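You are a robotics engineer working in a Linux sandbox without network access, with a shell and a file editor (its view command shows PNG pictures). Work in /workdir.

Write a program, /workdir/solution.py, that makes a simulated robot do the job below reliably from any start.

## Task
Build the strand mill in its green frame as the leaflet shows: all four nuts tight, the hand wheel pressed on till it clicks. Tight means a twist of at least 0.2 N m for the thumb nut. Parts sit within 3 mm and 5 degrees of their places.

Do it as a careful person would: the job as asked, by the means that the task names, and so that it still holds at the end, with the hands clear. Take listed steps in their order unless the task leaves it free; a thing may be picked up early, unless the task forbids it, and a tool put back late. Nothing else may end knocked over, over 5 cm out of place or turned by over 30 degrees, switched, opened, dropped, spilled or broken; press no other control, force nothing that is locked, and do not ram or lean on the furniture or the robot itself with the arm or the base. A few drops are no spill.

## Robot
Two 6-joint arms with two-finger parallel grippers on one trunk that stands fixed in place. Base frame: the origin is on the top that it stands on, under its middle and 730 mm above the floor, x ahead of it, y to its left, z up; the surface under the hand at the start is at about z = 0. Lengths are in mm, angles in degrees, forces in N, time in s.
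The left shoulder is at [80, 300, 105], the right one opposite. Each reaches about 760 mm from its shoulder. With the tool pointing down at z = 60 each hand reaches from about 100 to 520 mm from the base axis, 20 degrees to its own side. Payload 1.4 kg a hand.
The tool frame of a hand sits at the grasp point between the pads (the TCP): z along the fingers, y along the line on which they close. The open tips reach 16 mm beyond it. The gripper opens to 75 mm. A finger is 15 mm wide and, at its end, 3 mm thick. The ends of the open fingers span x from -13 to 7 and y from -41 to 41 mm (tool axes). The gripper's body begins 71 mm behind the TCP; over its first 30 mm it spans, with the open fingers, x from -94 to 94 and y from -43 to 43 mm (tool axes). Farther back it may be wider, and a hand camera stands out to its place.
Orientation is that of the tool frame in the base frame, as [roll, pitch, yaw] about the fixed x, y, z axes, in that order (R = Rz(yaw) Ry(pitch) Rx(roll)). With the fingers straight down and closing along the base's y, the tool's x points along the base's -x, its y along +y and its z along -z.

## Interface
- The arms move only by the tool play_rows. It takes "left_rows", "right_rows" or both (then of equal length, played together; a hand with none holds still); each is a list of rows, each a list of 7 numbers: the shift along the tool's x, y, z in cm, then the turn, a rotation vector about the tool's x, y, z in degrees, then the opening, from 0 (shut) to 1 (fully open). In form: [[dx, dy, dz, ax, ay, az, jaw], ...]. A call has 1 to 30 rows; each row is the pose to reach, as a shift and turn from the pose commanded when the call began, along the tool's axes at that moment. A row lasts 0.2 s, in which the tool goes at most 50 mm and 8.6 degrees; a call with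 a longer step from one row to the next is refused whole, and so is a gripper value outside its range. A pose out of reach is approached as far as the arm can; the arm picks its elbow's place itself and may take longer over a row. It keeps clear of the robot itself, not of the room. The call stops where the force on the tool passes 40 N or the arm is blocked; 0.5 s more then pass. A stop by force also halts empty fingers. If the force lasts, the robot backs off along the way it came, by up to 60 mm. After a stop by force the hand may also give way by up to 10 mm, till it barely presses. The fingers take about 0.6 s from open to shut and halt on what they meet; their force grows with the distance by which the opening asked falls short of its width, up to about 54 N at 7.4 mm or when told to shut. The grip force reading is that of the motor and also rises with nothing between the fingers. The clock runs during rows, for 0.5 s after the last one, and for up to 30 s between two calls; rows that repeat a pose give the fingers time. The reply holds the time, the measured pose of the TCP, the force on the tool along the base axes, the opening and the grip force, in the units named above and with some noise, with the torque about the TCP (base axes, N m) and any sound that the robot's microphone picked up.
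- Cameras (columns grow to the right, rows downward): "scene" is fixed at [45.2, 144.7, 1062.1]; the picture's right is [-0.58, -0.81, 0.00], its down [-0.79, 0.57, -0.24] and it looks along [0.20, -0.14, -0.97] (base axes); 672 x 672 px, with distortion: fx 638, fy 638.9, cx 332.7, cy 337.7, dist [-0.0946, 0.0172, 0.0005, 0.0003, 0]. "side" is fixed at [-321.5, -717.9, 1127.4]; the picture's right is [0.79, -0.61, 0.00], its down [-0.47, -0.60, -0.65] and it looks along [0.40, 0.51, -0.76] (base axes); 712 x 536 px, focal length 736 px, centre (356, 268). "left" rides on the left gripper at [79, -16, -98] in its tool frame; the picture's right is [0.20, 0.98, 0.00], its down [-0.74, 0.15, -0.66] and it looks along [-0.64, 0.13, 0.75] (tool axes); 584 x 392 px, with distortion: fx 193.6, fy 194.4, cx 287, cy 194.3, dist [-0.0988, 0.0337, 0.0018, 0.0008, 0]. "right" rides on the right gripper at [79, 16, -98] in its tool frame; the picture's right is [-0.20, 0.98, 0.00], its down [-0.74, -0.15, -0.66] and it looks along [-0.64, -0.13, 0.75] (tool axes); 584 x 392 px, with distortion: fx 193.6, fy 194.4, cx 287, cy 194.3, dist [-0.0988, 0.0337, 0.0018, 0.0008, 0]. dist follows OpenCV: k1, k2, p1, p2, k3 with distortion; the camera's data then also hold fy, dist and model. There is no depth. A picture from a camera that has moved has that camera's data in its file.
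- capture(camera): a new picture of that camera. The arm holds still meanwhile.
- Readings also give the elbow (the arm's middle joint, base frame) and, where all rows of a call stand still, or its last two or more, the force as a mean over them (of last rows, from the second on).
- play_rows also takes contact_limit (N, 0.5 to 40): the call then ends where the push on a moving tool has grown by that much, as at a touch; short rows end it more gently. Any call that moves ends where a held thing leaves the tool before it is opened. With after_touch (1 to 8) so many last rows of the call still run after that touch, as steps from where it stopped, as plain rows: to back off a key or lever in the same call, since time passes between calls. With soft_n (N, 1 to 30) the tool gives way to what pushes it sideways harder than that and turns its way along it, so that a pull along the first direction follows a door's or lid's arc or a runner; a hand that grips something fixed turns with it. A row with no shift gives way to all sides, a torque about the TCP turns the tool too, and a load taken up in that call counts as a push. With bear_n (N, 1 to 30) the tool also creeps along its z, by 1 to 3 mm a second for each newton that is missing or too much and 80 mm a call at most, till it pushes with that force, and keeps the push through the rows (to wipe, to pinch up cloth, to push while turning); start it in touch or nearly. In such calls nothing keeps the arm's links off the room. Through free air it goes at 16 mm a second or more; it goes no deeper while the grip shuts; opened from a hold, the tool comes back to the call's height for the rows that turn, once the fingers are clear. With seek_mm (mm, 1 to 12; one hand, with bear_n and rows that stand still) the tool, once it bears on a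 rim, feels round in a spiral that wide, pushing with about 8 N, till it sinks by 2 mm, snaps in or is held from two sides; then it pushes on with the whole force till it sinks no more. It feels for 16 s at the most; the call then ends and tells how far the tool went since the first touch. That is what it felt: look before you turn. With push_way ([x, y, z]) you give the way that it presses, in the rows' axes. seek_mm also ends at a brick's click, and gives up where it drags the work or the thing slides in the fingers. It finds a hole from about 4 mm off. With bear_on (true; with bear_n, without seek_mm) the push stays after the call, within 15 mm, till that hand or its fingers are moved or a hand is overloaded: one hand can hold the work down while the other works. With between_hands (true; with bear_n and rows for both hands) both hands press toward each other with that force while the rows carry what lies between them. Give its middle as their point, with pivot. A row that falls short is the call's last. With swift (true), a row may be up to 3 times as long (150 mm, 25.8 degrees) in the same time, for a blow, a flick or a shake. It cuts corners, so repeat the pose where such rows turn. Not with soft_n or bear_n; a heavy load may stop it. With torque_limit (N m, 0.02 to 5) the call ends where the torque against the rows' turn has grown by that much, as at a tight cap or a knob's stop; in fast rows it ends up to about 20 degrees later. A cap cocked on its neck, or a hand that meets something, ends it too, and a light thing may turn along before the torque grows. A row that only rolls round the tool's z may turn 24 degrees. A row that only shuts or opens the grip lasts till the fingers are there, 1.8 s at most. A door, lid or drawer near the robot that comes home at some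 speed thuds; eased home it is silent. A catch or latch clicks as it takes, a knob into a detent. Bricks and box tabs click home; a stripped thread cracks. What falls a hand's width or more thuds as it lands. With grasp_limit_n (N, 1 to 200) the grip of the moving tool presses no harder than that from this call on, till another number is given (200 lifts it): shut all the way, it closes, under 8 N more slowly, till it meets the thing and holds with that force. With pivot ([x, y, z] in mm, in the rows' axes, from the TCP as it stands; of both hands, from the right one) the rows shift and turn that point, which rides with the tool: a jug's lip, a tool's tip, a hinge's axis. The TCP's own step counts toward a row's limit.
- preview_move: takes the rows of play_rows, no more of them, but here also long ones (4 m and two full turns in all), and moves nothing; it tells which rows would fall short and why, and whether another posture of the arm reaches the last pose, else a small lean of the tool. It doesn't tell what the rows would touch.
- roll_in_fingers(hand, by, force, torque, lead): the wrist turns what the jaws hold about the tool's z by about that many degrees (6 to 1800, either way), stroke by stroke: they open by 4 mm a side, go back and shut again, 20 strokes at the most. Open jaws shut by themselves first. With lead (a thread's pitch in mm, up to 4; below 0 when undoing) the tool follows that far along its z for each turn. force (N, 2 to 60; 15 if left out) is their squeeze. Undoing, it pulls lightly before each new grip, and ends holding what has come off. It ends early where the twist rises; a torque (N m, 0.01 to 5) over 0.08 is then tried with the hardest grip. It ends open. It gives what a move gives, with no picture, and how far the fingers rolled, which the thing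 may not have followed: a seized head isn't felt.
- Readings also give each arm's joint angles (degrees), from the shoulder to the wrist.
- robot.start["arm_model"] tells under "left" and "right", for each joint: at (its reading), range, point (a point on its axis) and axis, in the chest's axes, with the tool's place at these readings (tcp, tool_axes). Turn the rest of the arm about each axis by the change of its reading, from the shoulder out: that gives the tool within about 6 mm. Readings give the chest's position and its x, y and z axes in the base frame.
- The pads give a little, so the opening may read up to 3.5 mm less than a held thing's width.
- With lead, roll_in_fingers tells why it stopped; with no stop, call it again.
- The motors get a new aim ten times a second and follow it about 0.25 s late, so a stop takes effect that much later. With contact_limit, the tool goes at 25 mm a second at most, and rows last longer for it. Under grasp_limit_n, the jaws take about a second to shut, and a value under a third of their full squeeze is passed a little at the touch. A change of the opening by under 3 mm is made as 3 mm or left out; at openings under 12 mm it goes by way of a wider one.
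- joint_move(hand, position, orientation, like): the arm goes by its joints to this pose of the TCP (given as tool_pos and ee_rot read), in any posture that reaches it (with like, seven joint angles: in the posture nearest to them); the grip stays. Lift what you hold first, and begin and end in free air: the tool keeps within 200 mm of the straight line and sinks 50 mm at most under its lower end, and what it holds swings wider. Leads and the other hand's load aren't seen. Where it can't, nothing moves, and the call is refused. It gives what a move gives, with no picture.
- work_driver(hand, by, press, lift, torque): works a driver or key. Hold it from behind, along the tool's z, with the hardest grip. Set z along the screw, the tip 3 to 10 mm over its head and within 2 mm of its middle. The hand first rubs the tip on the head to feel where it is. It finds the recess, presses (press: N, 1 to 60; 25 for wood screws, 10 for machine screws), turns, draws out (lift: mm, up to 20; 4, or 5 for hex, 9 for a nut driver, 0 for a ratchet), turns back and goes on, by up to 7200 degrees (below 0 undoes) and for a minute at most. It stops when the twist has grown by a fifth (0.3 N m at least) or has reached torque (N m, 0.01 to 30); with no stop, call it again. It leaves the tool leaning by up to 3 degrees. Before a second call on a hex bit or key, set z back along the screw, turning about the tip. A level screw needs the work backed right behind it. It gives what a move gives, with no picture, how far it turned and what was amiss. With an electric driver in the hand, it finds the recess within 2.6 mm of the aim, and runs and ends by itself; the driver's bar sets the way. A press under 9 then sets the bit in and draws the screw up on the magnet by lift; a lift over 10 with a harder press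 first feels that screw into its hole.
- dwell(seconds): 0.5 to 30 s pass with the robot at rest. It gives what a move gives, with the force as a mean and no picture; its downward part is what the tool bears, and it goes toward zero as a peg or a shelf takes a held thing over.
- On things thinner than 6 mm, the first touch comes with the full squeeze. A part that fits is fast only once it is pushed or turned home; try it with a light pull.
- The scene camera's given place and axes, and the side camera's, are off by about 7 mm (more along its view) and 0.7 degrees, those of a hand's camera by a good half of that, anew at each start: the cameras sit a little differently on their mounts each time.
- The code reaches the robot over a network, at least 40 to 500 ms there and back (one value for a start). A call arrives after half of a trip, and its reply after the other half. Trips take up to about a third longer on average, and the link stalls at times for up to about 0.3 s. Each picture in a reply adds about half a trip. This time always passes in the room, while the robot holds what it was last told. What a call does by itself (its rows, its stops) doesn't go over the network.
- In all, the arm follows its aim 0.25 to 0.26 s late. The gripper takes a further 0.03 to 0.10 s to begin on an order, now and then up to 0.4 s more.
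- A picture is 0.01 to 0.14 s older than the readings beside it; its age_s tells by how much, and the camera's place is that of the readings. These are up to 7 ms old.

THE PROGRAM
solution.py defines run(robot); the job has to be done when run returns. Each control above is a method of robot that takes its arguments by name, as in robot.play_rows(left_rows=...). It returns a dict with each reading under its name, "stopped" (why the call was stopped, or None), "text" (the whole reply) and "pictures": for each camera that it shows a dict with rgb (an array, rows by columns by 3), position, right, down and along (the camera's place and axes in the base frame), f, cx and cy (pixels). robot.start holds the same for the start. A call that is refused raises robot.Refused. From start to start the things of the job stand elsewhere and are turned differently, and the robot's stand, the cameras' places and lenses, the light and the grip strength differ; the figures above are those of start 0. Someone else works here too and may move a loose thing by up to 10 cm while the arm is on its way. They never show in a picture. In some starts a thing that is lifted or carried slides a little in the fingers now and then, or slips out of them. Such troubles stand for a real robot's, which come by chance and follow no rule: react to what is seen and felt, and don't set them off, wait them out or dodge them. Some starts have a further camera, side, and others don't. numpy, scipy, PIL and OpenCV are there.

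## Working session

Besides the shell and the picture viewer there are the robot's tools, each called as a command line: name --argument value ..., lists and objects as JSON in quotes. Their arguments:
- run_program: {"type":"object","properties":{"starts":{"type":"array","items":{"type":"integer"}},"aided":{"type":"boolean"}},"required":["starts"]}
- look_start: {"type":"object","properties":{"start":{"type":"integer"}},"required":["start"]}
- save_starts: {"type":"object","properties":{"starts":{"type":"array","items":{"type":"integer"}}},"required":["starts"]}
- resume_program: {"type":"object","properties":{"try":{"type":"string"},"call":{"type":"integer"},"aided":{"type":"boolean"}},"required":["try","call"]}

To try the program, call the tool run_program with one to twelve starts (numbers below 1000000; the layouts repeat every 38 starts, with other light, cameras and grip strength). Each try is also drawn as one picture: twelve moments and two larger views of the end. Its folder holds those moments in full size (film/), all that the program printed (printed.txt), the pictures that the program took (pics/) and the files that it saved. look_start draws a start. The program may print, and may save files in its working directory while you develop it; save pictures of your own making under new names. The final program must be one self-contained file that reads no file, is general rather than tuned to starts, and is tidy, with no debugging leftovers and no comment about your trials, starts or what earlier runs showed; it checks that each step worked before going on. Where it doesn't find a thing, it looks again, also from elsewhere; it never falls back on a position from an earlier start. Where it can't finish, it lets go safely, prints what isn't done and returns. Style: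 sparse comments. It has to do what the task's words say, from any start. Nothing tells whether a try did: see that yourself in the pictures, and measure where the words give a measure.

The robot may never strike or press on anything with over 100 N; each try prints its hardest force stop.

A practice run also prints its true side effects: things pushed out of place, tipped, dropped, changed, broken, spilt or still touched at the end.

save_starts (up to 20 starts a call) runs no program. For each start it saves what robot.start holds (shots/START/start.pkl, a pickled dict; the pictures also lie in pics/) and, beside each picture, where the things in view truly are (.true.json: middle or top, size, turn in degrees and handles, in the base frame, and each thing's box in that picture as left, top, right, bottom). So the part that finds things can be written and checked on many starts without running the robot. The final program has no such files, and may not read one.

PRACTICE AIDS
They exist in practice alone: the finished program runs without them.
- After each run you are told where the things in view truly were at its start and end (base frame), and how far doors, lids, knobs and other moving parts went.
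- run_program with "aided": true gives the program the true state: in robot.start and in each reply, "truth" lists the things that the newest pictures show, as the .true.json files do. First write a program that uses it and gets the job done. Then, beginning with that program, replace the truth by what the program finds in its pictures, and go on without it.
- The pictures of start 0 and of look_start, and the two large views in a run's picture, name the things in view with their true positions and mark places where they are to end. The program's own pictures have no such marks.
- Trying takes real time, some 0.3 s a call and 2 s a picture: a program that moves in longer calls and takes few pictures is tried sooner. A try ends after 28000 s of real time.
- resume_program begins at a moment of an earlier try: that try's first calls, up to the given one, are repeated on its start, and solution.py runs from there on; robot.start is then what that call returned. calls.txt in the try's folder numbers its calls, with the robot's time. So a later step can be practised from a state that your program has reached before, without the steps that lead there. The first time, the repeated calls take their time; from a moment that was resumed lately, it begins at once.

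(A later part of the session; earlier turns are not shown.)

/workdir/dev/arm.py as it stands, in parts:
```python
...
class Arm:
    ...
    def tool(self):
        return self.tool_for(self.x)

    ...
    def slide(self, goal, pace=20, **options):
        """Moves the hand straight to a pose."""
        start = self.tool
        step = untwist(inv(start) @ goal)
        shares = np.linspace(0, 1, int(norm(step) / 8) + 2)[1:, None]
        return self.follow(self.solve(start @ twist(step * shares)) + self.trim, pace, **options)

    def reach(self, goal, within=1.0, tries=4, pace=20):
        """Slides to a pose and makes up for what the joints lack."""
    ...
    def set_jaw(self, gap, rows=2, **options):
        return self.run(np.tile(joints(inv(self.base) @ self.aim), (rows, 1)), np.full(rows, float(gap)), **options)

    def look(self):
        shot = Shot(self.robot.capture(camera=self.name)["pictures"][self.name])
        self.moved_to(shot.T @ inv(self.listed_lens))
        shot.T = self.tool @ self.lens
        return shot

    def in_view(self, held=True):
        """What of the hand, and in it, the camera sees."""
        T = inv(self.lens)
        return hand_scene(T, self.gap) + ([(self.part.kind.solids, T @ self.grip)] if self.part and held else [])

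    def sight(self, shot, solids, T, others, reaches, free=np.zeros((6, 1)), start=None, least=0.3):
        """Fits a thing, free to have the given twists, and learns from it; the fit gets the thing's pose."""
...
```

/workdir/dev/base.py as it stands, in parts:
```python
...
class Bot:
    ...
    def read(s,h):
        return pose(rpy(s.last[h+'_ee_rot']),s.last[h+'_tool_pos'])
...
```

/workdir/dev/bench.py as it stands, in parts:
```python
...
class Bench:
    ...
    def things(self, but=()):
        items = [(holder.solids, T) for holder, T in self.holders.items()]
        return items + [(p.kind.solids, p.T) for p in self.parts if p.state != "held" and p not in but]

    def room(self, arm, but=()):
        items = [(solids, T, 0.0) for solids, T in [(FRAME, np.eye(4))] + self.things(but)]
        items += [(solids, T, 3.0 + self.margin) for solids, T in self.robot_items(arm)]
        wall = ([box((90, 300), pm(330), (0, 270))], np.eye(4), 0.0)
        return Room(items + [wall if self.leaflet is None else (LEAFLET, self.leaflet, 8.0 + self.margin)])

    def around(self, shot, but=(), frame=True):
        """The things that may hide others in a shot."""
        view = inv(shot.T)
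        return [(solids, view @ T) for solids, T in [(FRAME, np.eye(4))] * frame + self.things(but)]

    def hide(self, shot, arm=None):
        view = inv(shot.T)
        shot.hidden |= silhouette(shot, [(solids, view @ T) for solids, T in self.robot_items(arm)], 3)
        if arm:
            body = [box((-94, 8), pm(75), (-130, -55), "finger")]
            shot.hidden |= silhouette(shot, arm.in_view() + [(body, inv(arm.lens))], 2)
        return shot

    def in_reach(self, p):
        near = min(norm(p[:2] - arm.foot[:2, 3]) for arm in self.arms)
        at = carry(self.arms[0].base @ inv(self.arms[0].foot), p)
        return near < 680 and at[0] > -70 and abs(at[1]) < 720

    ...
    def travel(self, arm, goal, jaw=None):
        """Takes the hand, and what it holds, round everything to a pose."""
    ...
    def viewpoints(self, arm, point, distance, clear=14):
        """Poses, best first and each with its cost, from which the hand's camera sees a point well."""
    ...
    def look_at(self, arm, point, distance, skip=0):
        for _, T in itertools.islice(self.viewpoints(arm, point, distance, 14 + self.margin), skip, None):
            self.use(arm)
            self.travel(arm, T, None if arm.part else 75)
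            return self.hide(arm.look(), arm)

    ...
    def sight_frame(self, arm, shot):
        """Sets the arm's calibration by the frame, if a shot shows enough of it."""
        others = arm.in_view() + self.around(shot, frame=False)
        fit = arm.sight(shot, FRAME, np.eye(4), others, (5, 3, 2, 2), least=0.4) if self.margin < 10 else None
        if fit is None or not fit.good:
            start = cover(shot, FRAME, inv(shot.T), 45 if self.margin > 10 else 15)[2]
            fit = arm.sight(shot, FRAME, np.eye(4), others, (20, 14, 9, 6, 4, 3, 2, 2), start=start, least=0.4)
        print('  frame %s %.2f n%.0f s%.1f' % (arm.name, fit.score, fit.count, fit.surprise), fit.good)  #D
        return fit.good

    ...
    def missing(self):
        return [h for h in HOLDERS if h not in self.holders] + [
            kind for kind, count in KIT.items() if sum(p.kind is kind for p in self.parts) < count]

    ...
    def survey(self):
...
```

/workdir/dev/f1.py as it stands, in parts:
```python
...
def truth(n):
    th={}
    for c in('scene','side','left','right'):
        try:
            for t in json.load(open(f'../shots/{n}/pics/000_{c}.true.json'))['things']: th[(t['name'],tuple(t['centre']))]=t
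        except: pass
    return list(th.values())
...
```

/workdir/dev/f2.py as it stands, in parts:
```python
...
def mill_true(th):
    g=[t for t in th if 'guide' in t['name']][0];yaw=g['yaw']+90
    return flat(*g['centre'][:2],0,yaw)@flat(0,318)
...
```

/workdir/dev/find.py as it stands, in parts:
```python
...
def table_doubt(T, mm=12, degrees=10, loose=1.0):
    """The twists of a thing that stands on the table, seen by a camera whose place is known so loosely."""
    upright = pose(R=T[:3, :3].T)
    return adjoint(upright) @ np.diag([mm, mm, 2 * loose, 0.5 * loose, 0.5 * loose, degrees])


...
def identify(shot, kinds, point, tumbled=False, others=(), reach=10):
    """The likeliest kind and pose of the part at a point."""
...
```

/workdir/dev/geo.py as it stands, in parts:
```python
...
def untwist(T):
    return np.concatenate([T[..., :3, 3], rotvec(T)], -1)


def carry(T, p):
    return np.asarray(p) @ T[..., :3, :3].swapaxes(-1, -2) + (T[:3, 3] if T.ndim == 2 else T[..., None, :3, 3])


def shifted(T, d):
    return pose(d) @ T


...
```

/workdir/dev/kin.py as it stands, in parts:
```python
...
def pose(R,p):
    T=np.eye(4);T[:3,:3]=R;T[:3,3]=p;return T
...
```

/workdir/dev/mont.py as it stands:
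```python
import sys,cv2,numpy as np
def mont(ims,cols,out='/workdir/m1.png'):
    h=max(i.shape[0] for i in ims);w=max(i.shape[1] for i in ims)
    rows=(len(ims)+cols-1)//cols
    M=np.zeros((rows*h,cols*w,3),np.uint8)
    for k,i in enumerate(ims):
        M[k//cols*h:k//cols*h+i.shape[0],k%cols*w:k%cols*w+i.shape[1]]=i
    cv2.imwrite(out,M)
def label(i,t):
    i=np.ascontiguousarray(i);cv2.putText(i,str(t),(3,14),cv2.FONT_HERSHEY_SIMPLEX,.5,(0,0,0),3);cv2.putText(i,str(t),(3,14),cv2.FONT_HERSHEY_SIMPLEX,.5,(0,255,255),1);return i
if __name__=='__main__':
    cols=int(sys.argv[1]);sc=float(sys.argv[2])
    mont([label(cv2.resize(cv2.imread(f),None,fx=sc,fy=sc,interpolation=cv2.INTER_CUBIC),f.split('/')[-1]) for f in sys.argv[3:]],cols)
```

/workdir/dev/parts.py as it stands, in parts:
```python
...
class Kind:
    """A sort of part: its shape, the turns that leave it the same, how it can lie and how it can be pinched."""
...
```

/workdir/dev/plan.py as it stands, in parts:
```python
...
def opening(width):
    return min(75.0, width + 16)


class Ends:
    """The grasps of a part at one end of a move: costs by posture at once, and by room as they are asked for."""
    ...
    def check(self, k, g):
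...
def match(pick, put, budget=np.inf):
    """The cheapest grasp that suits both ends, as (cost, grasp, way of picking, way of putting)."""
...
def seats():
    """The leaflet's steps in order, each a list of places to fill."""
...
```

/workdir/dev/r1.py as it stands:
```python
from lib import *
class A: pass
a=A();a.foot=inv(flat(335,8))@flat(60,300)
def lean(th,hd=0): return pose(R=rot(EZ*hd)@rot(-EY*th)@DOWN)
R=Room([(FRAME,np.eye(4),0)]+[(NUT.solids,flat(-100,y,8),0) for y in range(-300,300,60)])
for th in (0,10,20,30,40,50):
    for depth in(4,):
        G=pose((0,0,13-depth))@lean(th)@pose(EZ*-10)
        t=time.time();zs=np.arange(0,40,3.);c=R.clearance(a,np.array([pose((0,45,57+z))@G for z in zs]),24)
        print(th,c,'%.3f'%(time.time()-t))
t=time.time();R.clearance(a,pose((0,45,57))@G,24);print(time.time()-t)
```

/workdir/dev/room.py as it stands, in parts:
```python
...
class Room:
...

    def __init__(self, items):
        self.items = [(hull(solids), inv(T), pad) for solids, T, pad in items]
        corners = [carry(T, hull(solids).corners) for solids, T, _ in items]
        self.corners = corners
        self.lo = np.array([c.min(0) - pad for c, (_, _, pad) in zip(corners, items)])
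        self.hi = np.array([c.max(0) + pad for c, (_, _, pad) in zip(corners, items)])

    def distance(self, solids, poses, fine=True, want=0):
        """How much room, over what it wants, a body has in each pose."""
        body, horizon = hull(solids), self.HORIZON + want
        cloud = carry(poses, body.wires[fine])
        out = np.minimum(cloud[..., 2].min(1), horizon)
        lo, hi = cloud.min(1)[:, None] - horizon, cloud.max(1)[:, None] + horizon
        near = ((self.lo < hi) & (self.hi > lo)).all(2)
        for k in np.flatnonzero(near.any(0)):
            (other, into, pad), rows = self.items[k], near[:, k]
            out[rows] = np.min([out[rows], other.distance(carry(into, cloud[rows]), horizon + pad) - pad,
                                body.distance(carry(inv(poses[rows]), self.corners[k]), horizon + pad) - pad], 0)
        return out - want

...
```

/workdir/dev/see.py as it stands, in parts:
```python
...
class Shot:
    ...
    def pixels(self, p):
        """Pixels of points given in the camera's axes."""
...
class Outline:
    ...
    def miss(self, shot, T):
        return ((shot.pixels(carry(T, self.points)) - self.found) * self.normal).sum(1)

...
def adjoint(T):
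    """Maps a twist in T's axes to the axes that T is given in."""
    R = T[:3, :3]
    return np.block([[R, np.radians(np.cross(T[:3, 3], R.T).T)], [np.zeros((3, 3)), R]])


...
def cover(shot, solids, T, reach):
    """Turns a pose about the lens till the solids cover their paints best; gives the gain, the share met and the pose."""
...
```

```bash
cd /workdir/dev; mkdir -p old; mv t[0-9]*.py e[0-9].py v[0-9].py r1.py ba.py base.py kin.py old/ 2>/dev/null
cat > harness.py <<'E'

# ================================================================ DEV HARNESS
import pickle, io, time, traceback, base64, zlib
np.set_printoptions(precision=2, suppress=True, linewidth=200)
LOG, NOTES = [], []
NPIC = [0]


def _named():
    out = {}
    for n, v in globals().items():
        if isinstance(v, (Kind, type)) and getattr(v, '__module__', None) == Kind.__module__ or n in ('FRAME', 'CRADLE', 'RACK', 'STAND', 'LEAFLET'):
            out[n] = v
        if isinstance(v, Kind):
            out[n + '.solids'] = v.solids
    for k, h in enumerate(HOLDERS):
        out['H%d' % k] = h
    return out


def freeze(obj):
    names = {id(v): n for n, v in _named().items()}
    class P(pickle.Pickler):
        def persistent_id(s, o):
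            if isinstance(o, Logged): return 'robot'
            if isinstance(o, Shot): return 'none'
            return names.get(id(o))
    f = io.BytesIO(); P(f).dump(obj); return f.getvalue()


def thaw(data, robot=None):
    names = _named(); names['robot'] = robot; names['none'] = None
    class U(pickle.Unpickler):
        def persistent_load(s, n): return names[n]
    return U(io.BytesIO(data)).load()


class Logged:
    def __init__(s, robot, first=0):
        s.r, s.start, s.Refused, s.n = robot, robot.start, robot.Refused, first
        LOG.append((first, 'start', {}, s.slim(robot.start)))

    def slim(s, r):
        r = dict(r)
        r['pictures'] = {c: dict(p, rgb=cv2.imencode('.png', np.asarray(p['rgb']))[1]) for c, p in r['pictures'].items()}
        return r

    def __getattr__(s, name):
        def call(**k):
            s.n += 1
            r = getattr(s.r, name)(**k)
            LOG.append((s.n, name, k, s.slim(r)))
            if r.get('stopped'): print('   !stopped', s.n, r['stopped'])
            snd = [l for l in r['text'].split('\n') if 'sound' in l.lower() or 'heard' in l.lower()]
            if snd: print('   !sound', s.n, snd)
            return r
        return call


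CHECK = {}


def mark(job, tag):
    CHECK[job.robot.n] = tag, freeze(job)
    print('#', job.robot.n, tag, 't=%.0f' % max(a.reply['time_s'] for a in job.arms))


def NOTE(tag, shot, fit):
    o = fit.outline
    if len(o.points) and hasattr(o, 'trust'):
        NOTES.append((getattr(shot, 'n', LOG[-1][0]), tag, shot.pixels(carry(fit.T, o.points)).astype(np.float32), o.trust.astype(np.float16), o.miss(shot, fit.T).astype(np.float16), fit.T))


_run = globals().get('run')


def run(robot):
    t0 = time.process_time()
    robot = Logged(robot, RESUME[0] if RESUME else 0)
    try:
        if RESUME:
            job = thaw(zlib.decompress(base64.b64decode(RESUME[1])), robot)
            experiment(job)
        elif 'experiment' in globals():
            experiment(Job(robot))
        else:
            _run(robot)
    except Exception:
        print(traceback.format_exc()[-1800:])
    print('calls', robot.n, 'cpu %.0f' % (time.process_time() - t0))
    pickle.dump((LOG, NOTES, CHECK), open('log.pkl', 'wb'))
E
cat > build.py <<'E'
"""build.py [final] [exp.py] [run start call]"""
import sys,re,pickle,glob,base64,zlib
MODS=['geo','see','parts','chain','room','find','arm','bench','plan','job']
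a=sys.argv[1:]
src=''.join(open(f'/workdir/dev/{m}.py').read() for m in MODS)
if a[:1]==['final']:
    src='\n'.join(l for l in src.split('\n') if not l.rstrip().endswith('#D'))
else:
    src+=open('/workdir/dev/harness.py').read()
    if a and a[0].endswith('.py'): src+='\n'+open(a.pop(0)).read()
    res=None
    if a:
        run,st,call=a
        ck=pickle.load(open(glob.glob(f'/workdir/runs/{int(run):03d}_start{st}*/log.pkl')[0],'rb'))[2][int(call)]
        print('resume at',ck[0]);res=(int(call),base64.b64encode(zlib.compress(ck[1])).decode())
    src+=f'\nRESUME = {res!r}\n'
compile(src,'s','exec');open('/workdir/solution.py','w').write(src);print(src.count('\n'),'lines')
E
cat > lib.py <<'E'
for _f in ['geo','see','parts','chain','room','find','arm','bench','plan','job','harness','dbg']:
    exec(compile(open(f'/workdir/dev/{_f}.py').read(),_f,'exec'))
E
cat > dbg.py <<'E'
import pickle,glob,json,sys,time
from mont import mont,label
np.set_printoptions(precision=2,suppress=True,linewidth=200)
class Run:
    def __init__(s,run,st=''):
        s.dir=sorted(glob.glob(f'/workdir/runs/{int(run):03d}_start{st}' if st!='' else f'/workdir/runs/{int(run):03d}_*')+glob.glob(f'/workdir/runs/{int(run):03d}_start{st}_*'))[0]
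        log,s.notes,s.check=pickle.load(open(s.dir+'/log.pkl','rb'))
        s.log={n:(name,k,r) for n,name,k,r in log}
    def pic(s,n,cam=None):
        ps=s.log[n][2]['pictures'];p=ps[cam] if cam else list(ps.values())[0]
        return dict(p,rgb=cv2.imdecode(p['rgb'],cv2.IMREAD_UNCHANGED))
    def pics(s,a=1,b=1e9): return [n for n,(name,k,r) in s.log.items() if r['pictures'] and a<=n<=b]
    def job(s,n): return thaw(s.check[n][1])
    def draw(s,n,sc=1,crop=None,tags=None,centre=None,dots=True):
        im=cv2.resize(s.pic(n)['rgb'][...,::-1],None,fx=sc,fy=sc,interpolation=cv2.INTER_CUBIC);allp=[];names=[]
        last={}
        for m,tag,uv,tr,ms,T in s.notes:
            if m==n and (tags is None or any(t in tag for t in tags)): last[tag]=uv,tr,ms
        for tag,(uv,tr,ms) in last.items():
            if 'frame' not in tag or len(last)==1: allp.append(uv)
            names.append(tag)
            for p,t,m in zip((uv+.5)*sc-.5,tr,ms):
                col=(255,0,0) if t<.03 else (0,0,255) if abs(m)>1 else (0,255,255)
                if dots:cv2.circle(im,tuple(int(x) for x in p*16),9,col,-1,cv2.LINE_AA,4)
        if crop:
            w,h=(crop,crop) if np.isscalar(crop) else crop
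            if centre is not None:c=np.array(centre)*sc
            elif allp:p=np.vstack(allp);c=(p.min(0)+p.max(0))/2*sc
            else:c=np.array(im.shape[1::-1])/2
            x=int(np.clip(c[0]-w//2,0,max(0,im.shape[1]-w)));y=int(np.clip(c[1]-h//2,0,max(0,im.shape[0]-h)))
            im=im[y:y+h,x:x+w]
        return label(im,f'{n} '+','.join(names))
def readT(r,h):
    return pose(r[h+'_tool_pos'],Rotation.from_euler('xyz',r[h+'_ee_rot'],degrees=True).as_matrix())
def draw(shot,raw,items,sc=2,crop=None,tag=''):
    im=cv2.resize(raw[...,::-1],None,fx=sc,fy=sc,interpolation=cv2.INTER_CUBIC)
    allp=[]
    for o,T in items:
        uv=shot.pixels(carry(T,o.points));allp.append(uv)
        tr=getattr(o,'trust',np.ones(len(uv)));ms=o.miss(shot,T) if hasattr(o,'found') else 0*tr
        for p,t,m in zip((uv+.5)*sc-.5,tr,ms):
            col=(255,0,0) if t<.03 else (0,0,255) if abs(m)>1 else (0,255,255)
            cv2.circle(im,tuple(int(x) for x in p*16),10,col,-1,cv2.LINE_AA,4)
    if crop:
        p=np.vstack(allp);c=((p.min(0)+p.max(0))/2*sc).astype(int) if len(p) else shot.size*sc//2
        x=int(np.clip(c[0]-crop//2,0,max(0,im.shape[1]-crop)));y=int(np.clip(c[1]-crop//2,0,max(0,im.shape[0]-crop)))
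        im=im[y:y+crop,x:x+crop]
    return label(im,tag)
E
cat > show.py <<'E'
"""show.py run start cols scale crop(WxH|0) n1 n2 | a-b ... [raw]"""
exec(open('/workdir/dev/lib.py').read())
a=sys.argv[1:];raw='raw' in a
if raw:a.remove('raw')
R=Run(a[0],a[1]);ns=[]
for x in a[5:]:
    ns+=R.pics(*map(int,x.split('-'))) if '-' in x else [int(x)]
crop=None if a[4]=='0' else tuple(map(int,a[4].split('x'))) if 'x' in a[4] else int(a[4])
mont([R.draw(n,float(a[3]),crop,dots=not raw) for n in ns],int(a[2]));print(ns)
E
python3 - <<'E'
import re
s=open('bench.py').read()
s=s.replace("""        print('  frame %s %.2f n%.0f s%.1f' % (arm.name, fit.score, fit.count, fit.surprise), fit.good)  #D
""","""        print('  frame %s %.2f n%.0f s%.1f' % (arm.name, fit.score, fit.count, fit.surprise), fit.good, self.robot.n, untwist(inv(before) @ arm.tool))  #D
        NOTE('frame', shot, fit)  #D
""").replace("""        others = arm.in_view() + self.around(shot, frame=False)
""","""        others = arm.in_view() + self.around(shot, frame=False)
        before = arm.tool  #D
""")
open('bench.py','w').write(s)
E
cat > job.py <<'E'

# ---------------------------------------------------------------- the job

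class Job(Bench):
    def __init__(self, robot):
        super().__init__(robot)
        self.steps = seats()
E
cat > x1.py <<'E'
def experiment(job):
    job.survey()
    mark(job,'surveyed')
    print('missing',job.missing())
E
python3 build.py x1.py
```

```text
1397 lines
```

run_program --starts '[0,3]'

```text
start 0: the program ran to its end; ended at 35 s after 19 calls; force stops 0; side effects: none; picture: runs/008_start0/film.png
truly, at the start (base frame, mm): brass bearing block middle [187.0, 70.0, 13.0], turned -85.0 degrees; black spacer block middle [121.0, 129.0, 16.0], turned -109.0 degrees; brass bearing block middle [382.0, 41.0, 13.0], turned -79.0 degrees; brass bearing block middle [121.0, 46.0, 13.0], turned 6.0 degrees; black spacer block middle [95.0, -152.0, 16.0], turned 145.0 degrees; brass bearing block middle [285.0, 135.0, 13.0], turned -94.0 degrees; steel roller middle [253.0, 234.0, 25.0], turned 0.0 degrees; red rubber roller middle [317.0, 245.0, 25.0], turned 0.0 degrees; clamp bar middle [365.0, -246.0, 18.0], turned -90.0 degrees; clamp bar middle [365.0, -304.0, 18.0], turned -90.0 degrees; blue strand guide middle [335.0, -410.0, 46.0], turned -90.0 degrees; thumb nut middle [493.0, -278.0, 8.0], turned 157.0 degrees; thumb nut middle [406.0, -181.0, 8.0], turned -20.0 degrees; thumb nut middle [241.0, 37.0, 8.0], turned 27.0 degrees; thumb nut middle [132.0, -243.0, 8.0], turned 78.0 degrees; wooden hand wheel middle [228.0, -381.0, 16.0], turned -35.0 degrees
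truly, at the end (base frame, mm): brass bearing block middle [187.0, 70.0, 13.0], turned -85.0 degrees; black spacer block middle [121.0, 129.0, 16.0], turned -109.0 degrees; brass bearing block middle [382.0, 41.0, 13.0], turned -79.0 degrees; brass bearing block middle [121.0, 46.0, 13.0], turned 6.0 degrees; black spacer block middle [95.0, -152.0, 16.0], turned 145.0 degrees; brass bearing block middle [285.0, 135.0, 13.0], turned -94.0 degrees; steel roller middle [253.0, 234.0, 25.0], turned 0.0 degrees; red rubber roller middle [317.0, 245.0, 25.0], turned 0.0 degrees; clamp bar middle [365.0, -246.0, 18.0], turned -90.0 degrees; clamp bar middle [365.0, -304.0, 18.0], turned -90.0 degrees; blue strand guide middle [335.0, -410.0, 46.0], turned -90.0 degrees; thumb nut middle [493.0, -278.0, 8.0], turned 157.0 degrees; thumb nut middle [406.0, -181.0, 8.0], turned -20.0 degrees; thumb nut middle [241.0, 37.0, 8.0], turned 27.0 degrees; thumb nut middle [132.0, -243.0, 8.0], turned 78.0 degrees; wooden hand wheel middle [228.0, -381.0, 16.0], turned -35.0 degrees
left fingers 0.78 [2.36 1.14 4.8 ]
right fingers 0.79 [-3.01 -2.39  0.53]
leaflet [166. 122.] -5.0 1.4400000000000004
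holder red [-49.99 333.15] 0.1364740266098114 0.44 0.77
holder blue [  -0.73 -318.32] -0.17334987548415492 0.71 0.49
holder wood [  29.6  -183.83] 0.05213877616765977 0.47 0.77
part brass block [ 47.87 128.57  13.  ] 179 -1.0 0.25
part brass block [-50.05 223.55  13.  ] 177 -1.0 0.47
part brass block [-214.01  133.34   13.  ] 101 1.0 0.32
part brass block [-144.59  159.16   13.  ] -177 1.0 0.30
part spacer block [-238.76  -61.68   15.5 ] 55 1.0000000000000002 0.92
part thumb nut [-202.55 -152.84    8.  ] 12 0.9999999999999999 0.93
part thumb nut [-93.23 126.54   8.  ] 0 1.0 0.98
part thumb nut [ 157.28 -187.77    8.  ] -4 1.0 0.81
part spacer block [-213.17  218.24   15.5 ] 162 1.0 0.95
part hand wheel [-107.65 -288.44   25.  ] 4 1.0 0.83
  frame left 0.76 n366 s1.7 True 8 [ 5.94  0.1   4.35 -1.14  1.69  3.97]
  frame left 0.78 n285 s1.3 True 10 [-0.7  -2.27  0.29 -0.06 -0.09  0.03]
  frame left 0.79 n326 s0.6 True 12 [-0.49 -0.31 -0.34 -0.05 -0.08  0.12]
  frame right 0.76 n330 s1.1 True 15 [10.45 -2.49 -0.92 -0.9   1.41 -1.96]
  frame right 0.75 n352 s0.4 True 17 [ 0.12 -0.26  0.18 -0.13 -0.04  0.02]
  frame right 0.73 n337 s0.7 True 19 [-0.37  0.32  0.15  0.   -0.11 -0.12]
leaflet [162. 130.] -7.0 6.664169191420079
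part thumb nut [ 70.54 -90.74   8.  ] -2 1.0 0.72
# 19 surveyed t=35
missing []
calls 19 cpu 5

start 3: the program ran to its end; ended at 42 s after 19 calls; force stops 0; side effects: none; picture: runs/008_start3/film.png
truly, at the start (base frame, mm): brass bearing block middle [383.0, 419.0, 13.0], turned -139.0 degrees; black spacer block middle [166.0, 208.0, 16.0], turned -63.0 degrees; brass bearing block middle [457.0, 274.0, 13.0], turned -147.0 degrees; brass bearing block middle [462.0, 202.0, 13.0], turned 20.0 degrees; black spacer block middle [501.0, 235.0, 16.0], turned 53.0 degrees; brass bearing block middle [571.0, 242.0, 13.0], turned -102.0 degrees; steel roller middle [557.0, 411.0, 25.0], turned -45.0 degrees; red rubber roller middle [610.0, 373.0, 25.0], turned -45.0 degrees; clamp bar middle [296.0, -8.0, 18.0], turned -135.0 degrees; clamp bar middle [255.0, -49.0, 18.0], turned -135.0 degrees; blue strand guide middle [159.0, -103.0, 46.0], turned -135.0 degrees; thumb nut middle [190.0, 360.0, 8.0], turned 107.0 degrees; thumb nut middle [303.0, 338.0, 8.0], turned 9.0 degrees; thumb nut middle [205.0, -216.0, 8.0], turned -92.0 degrees; thumb nut middle [254.0, 172.0, 8.0], turned 159.0 degrees; wooden hand wheel middle [87.0, 121.0, 16.0], turned -98.0 degrees
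truly, at the end (base frame, mm): brass bearing block middle [383.0, 419.0, 13.0], turned -139.0 degrees; black spacer block middle [166.0, 208.0, 16.0], turned -63.0 degrees; brass bearing block middle [457.0, 274.0, 13.0], turned -147.0 degrees; brass bearing block middle [462.0, 202.0, 13.0], turned 20.0 degrees; black spacer block middle [501.0, 235.0, 16.0], turned 53.0 degrees; brass bearing block middle [571.0, 242.0, 13.0], turned -102.0 degrees; steel roller middle [557.0, 411.0, 25.0], turned -45.0 degrees; red rubber roller middle [610.0, 373.0, 25.0], turned -45.0 degrees; clamp bar middle [296.0, -8.0, 18.0], turned -135.0 degrees; clamp bar middle [253.0, -46.0, 18.0], turned -136.0 degrees; blue strand guide middle [159.0, -103.0, 46.0], turned -135.0 degrees; thumb nut middle [190.0, 360.0, 8.0], turned 107.0 degrees; thumb nut middle [303.0, 338.0, 8.0], turned 9.0 degrees; thumb nut middle [205.0, -216.0, 8.0], turned -92.0 degrees; thumb nut middle [254.0, 172.0, 8.0], turned 159.0 degrees; wooden hand wheel middle [87.0, 121.0, 16.0], turned -98.0 degrees
left fingers 0.74 [ 0.86 -1.33 -0.63]
right fingers 0.71 [-5.18 -3.87 -4.21]
leaflet [ 78. -90.] -7.0 1.4057906075318658
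holder red [-49.55 333.91] -0.342519831540113 0.50 0.74
holder blue [   0.35 -317.65] 0.023486105024019762 0.63 0.45
holder wood [  29.02 -183.6 ] -0.13367964119792844 0.52 0.67
part brass block [-623.74    6.37   13.  ] -99 -1.0 0.35
part brass block [ 47.83 213.44  13.  ] -147 -1.0 0.67
part brass block [-209.05  206.68   13.  ] 175 1.0000000000000002 0.60
part brass block [-54.97 156.3   13.  ] 166 -1.0 0.51
part brass block [ -1.29 108.96  13.  ] 154 1.0 0.48
part brass block [-625.09   87.65   13.  ] 87 0.9999999999999999 0.37
part brass block [-681.64    1.19   13.  ] -31 -1.0 0.24
part spacer block [  3.54 160.02  15.5 ] 7 1.0 0.79
part thumb nut [-126.63  -58.17    8.  ] 2 1.0 0.89
part spacer block [-213.01  -94.76   15.5 ] 73 1.0 0.95
part thumb nut [-303.86   29.14    8.  ] 8 1.0 0.82
part thumb nut [-209.02   94.13    8.  ] 0 0.9999999999999999 0.86
part hand wheel [-206.07 -211.2    25.  ] -6 0.9999999999999999 0.77
  frame left 0.73 n291 s2.2 True 8 [-11.24   8.8   10.19  -0.21   3.79  -2.09]
  frame left 0.64 n296 s2.1 True 10 [ 0.19  0.92  2.6   0.12 -0.37  0.45]
  frame left 0.69 n308 s1.9 True 12 [-0.75 -0.36 -1.4   0.63 -0.51 -0.02]
  frame right 0.47 n122 s2.8 True 15 [-20.19   4.54  -3.45   1.71  -5.78  -2.97]
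  frame right 0.55 n177 s2.1 True 17 [-1.46 -1.1   2.58 -0.04 -0.48  0.07]
  frame right 0.55 n136 s1.6 True 19 [-0.71  0.94  1.38 -0.1  -0.02  0.09]
leaflet [ 86. -74.] -7.0 6.837372144361337
part thumb nut [ 112.08 -365.15    8.  ] 15 1.0 0.60
# 19 surveyed t=41
missing []
calls 19 cpu 6
```

View /workdir/runs/008_start3/film.png

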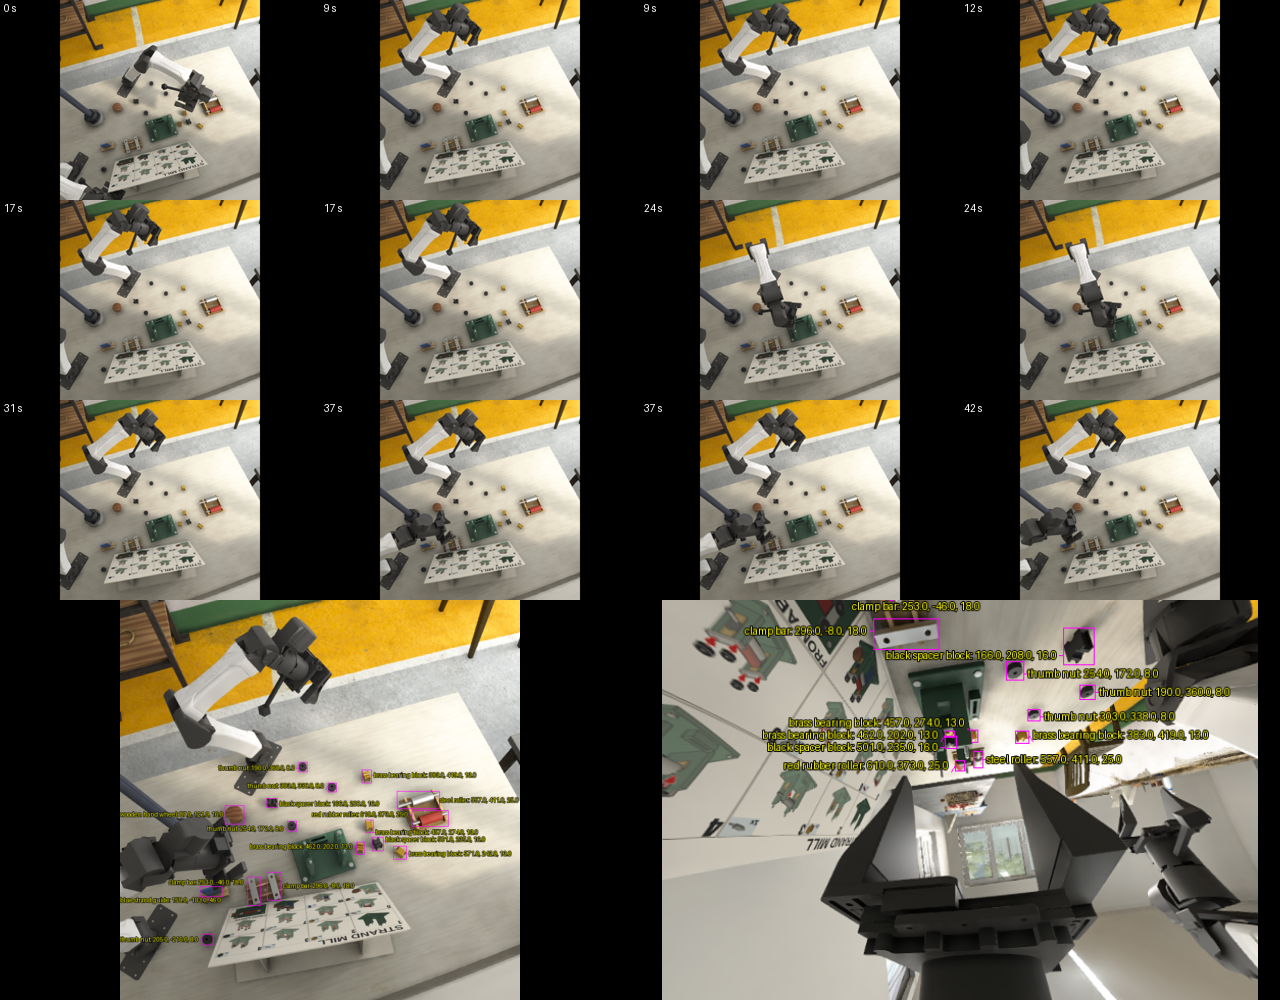

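```bash
cd /workdir/dev; python3 show.py 8 3 3 0.9 0 8-19
```

```text
[8, 10, 12, 15, 17, 19]
```

View /workdir/m1.png

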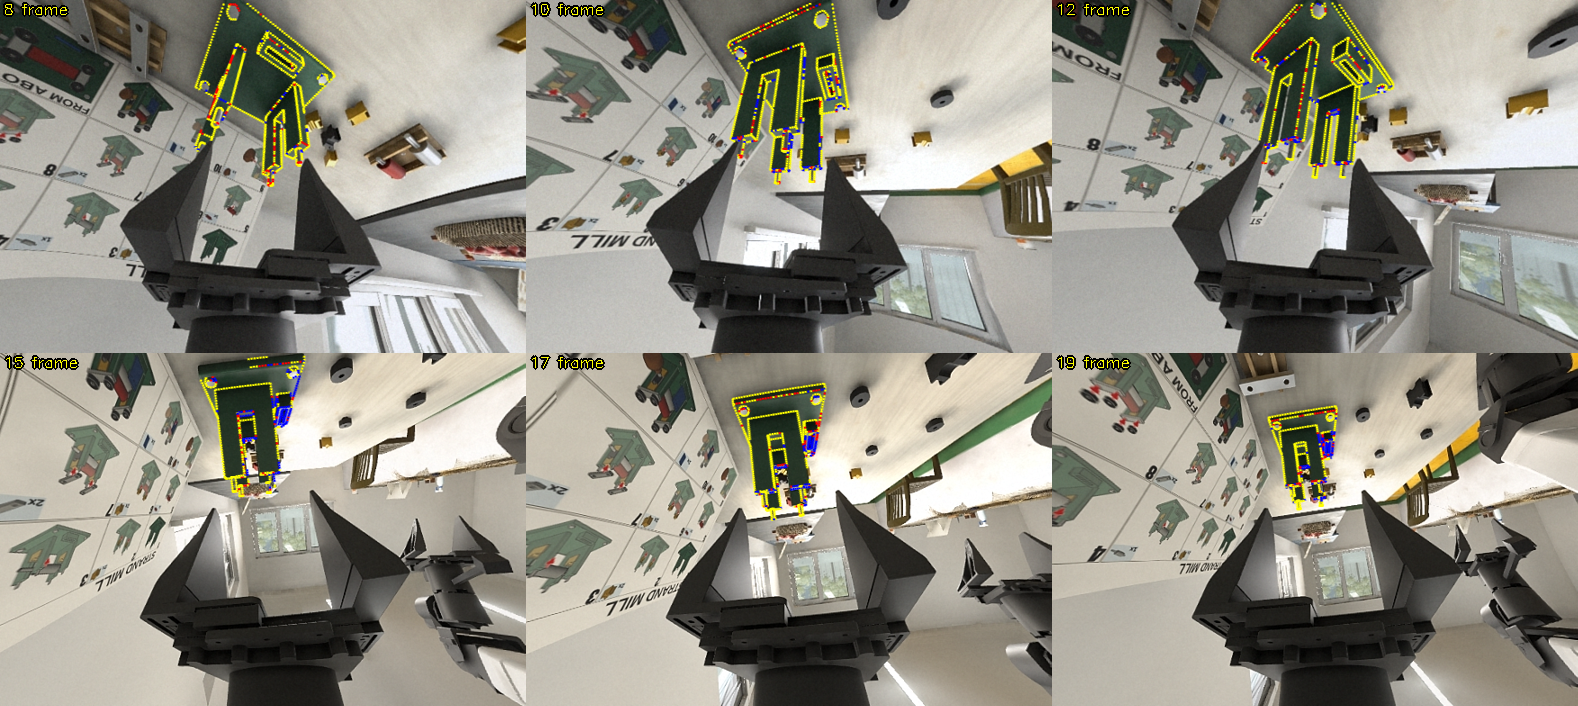

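```bash
cd /workdir/dev; python3 - <<'E'
exec(open('lib.py').read())
import f2
P=[];B=[]
for n in f2.R:
    th=f2.truth(n);Mt=f2.mill_true(th)
    for x in th:
        if any(k in x['name'] for k in('block','nut','wheel')):
            P.append(carry(inv(Mt),np.array(x['centre'])));B.append(x['centre'])
P=np.array(P);B=np.array(B)
print(P.min(0),P.max(0),np.percentile(norm(P[:,:2],axis=1),[0,5,50,95,100]));print(B.min(0),B.max(0))
d=np.minimum(norm(B[:,:2]-(60,300),axis=1),norm(B[:,:2]-(60,-300),axis=1));print(np.percentile(d,[0,5,50,95,100]))
E
python3 - <<'E'
s=open('/workdir/dev/room.py').read()
s=s.replace('''    def __init__(self, items):
        self.items''','''    def __init__(self, items, floor=0.0):
        self.floor = floor
        self.items''').replace("out = np.minimum(cloud[..., 2].min(1), horizon)","out = np.minimum(cloud[..., 2].min(1) - self.floor, horizon)")
open('/workdir/dev/room.py','w').write(s)
s=open('/workdir/dev/bench.py').read()
s=s.replace("items = [(solids, T, 0.0) for solids, T in [(FRAME, np.eye(4))] + self.things(but)]","items = [(solids, T, self.margin) for solids, T in [(FRAME, np.eye(4))] + self.things(but)]")
s=s.replace("(LEAFLET, self.leaflet, 8.0 + self.margin)])","(LEAFLET, self.leaflet, 8.0 + self.margin)], 2.5 * self.margin)")
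s=s.replace("self.viewpoints(arm, point, distance, 14 + self.margin)","self.viewpoints(arm, point, distance)")
s=s.replace("return near < 680 and at[0] > -70 and abs(at[1]) < 720","return near < 680 and at[0] > -20 and norm(p[:2]) < 560")
open('/workdir/dev/bench.py','w').write(s)
E
cat > job.py <<'E'

# ---------------------------------------------------------------- the job

class Job(Bench):
    def __init__(self, robot):
        super().__init__(robot)
        self.steps = seats()

    def locate(self, arm, part, shot, reach=14):
        """Fits a loose part near where it is thought to be."""
        solids, view = part.kind.solids, inv(shot.T)
        others = arm.in_view() + self.around(shot, [part])
        start = cover(shot, solids, view @ part.T, reach)[2]
        before = arm.tool  #D
        fit = arm.sight(shot, solids, part.T, others, (4, 3, 2, 2), table_doubt(part.T, loose=0), start)
        print('  locate %s %.2f n%.0f s%.1f' % (part.kind.name, fit.score, fit.count, fit.surprise), fit.good, self.robot.n, untwist(inv(part.T) @ fit.place)[[0, 1, 5]], untwist(inv(before) @ arm.tool))  #D
        NOTE('locate', shot, fit)  #D
        if fit.good:
            part.T = fit.place
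        return fit.good

    def inspect(self, arm, part):
        shot = self.look_at(arm, part.T[:3, 3], 190)
        others = self.around(shot, [part])
        fits = identify(shot, [part.kind], part.T[:3, 3], others=others, reach=25)
        print('  inspect', [(round(f.score, 2), round(f.merit), round(getattr(f, 'ribs', 0), 2), f.place[2, 2]) for f in fits])  #D
        part.T = fits[0].place
        return self.locate(arm, part, shot, 4)

    def see_grip(self, arm, shot, loose=1.0):
        scene = [(arm.part.kind.solids, inv(arm.lens) @ arm.grip)] + arm.in_view(False) + self.around(shot)
        doubt = adjoint(inv(arm.grip)) @ np.diag([3, 0.5, 3, 1.5, 6, 1.5]) * loose
        fit = Fit(shot, scene, 0, doubt, (5, 3, 2, 2))
        print('  grip %.2f n%.0f s%.1f' % (fit.score, fit.count, fit.surprise), self.robot.n, untwist(arm.lens @ fit.T @ inv(arm.grip)))  #D
        NOTE('grip', shot, fit)  #D
        arm.grip = arm.lens @ fit.T

    def pick(self, arm, part, grasp, width):
        """Takes a part; grasp is the hand's pose in the part."""
        self.travel(arm, shifted(part.T @ grasp, EZ * LIFT), opening(width))
        self.locate(arm, part, self.hide(arm.look(), arm))
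        print('  above', arm.reach(shifted(part.T @ grasp, EZ * 20), 1.5))  #D
        self.locate(arm, part, self.hide(arm.look(), arm), 5)
        print('  at', arm.reach(part.T @ grasp, 1.0))  #D
        self.locate(arm, part, self.hide(arm.look(), arm), 3)
        arm.set_jaw(0, 3)
        print('  gap', arm.gap, arm.reply[arm.name + '_finger_force'])  #D
        arm.part, arm.grip, part.state = part, inv(arm.tool) @ part.T, "held"
        arm.grip[1, 3] = inv(grasp)[1, 3]
        self.see_grip(arm, arm.look())
        arm.slide(shifted(arm.tool, EZ * LIFT))
        self.see_grip(arm, arm.look())

    def hover(self, arm, seat, T, height, within):
        miss = arm.reach(seat.out(T, height) @ inv(arm.grip), within)
        shot = self.hide(arm.look(), arm)
        self.sight_frame(arm, shot)
        self.see_grip(arm, shot)
        print('  hover', miss, '->', untwist(arm.tool @ arm.grip @ inv(T) @ pose(T[:3, 3])) - np.r_[T[:3, 3], 0, 0, 0])  #D

    def choose(self, step, parts=None, arms=None):
        best = (np.inf,)
        for part in parts or self.parts:
            if part.state != "loose" or part.kind is not step[0].kind:
                continue
            for arm in arms or self.arms:
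                room = self.room(arm, [part])
                pick = Ends(arm, room, part.kind, part.T)
                for seat in step:
                    if seat.part is None:
                        put = Ends(arm, room, part.kind, seat.T, seat)
                        cost, g, i, j = match(pick, put, best[0])
                        if cost < best[0]:
                            best = cost, part, seat, arm, part.kind.same[i] @ part.kind.grasps[g], part.kind.widths[g], put.poses[j] @ inv(part.kind.same[i]), put.falls[j, g]
        return best
E
cat > x1.py <<'E'
def experiment(job):
    job.survey()
    mark(job,'surveyed')
    step=job.steps[0]
    c,part,seat,arm,*_=job.choose(step)
    job.inspect(arm,part)
    c,part,seat,arm,grasp,width,T,fall=job.choose(step,[part],[arm])
    print(c,seat.name,arm.name,untwist(grasp),fall)
    job.pick(arm,part,grasp,width)
    job.travel(arm,seat.out(T,seat.run+16)@inv(arm.grip))
    job.hover(arm,seat,T,seat.run+16,1.5)
    job.hover(arm,seat,T,seat.run+4,0.7)
    job.hover(arm,seat,T,seat.run+3,0.4)
    job.x=arm,seat,T,fall,width
    mark(job,'hover')
    for d in (0,-2,-4,-6,-8):
        arm.slide(seat.out(T,seat.run+d)@inv(arm.grip),4)
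        print(d,(arm.tool@arm.grip)[:3,3]-seat.out(T,seat.run)[:3,3],arm.force)
    shot=job.hide(arm.look(),arm);job.sight_frame(arm,shot);job.see_grip(arm,shot)
    print((arm.tool@arm.grip)[:3,3]-seat.out(T,seat.run)[:3,3])
E
python3 build.py x1.py
```

```text
[-312. -454.    8.] [168. 436.  16.] [ 81.86 112.82 192.57 397.77 456.86]
[  14. -520.    8.] [652. 563.  16.]
[ 91.83 143.96 292.49 453.66 593.71]
1482 lines
```

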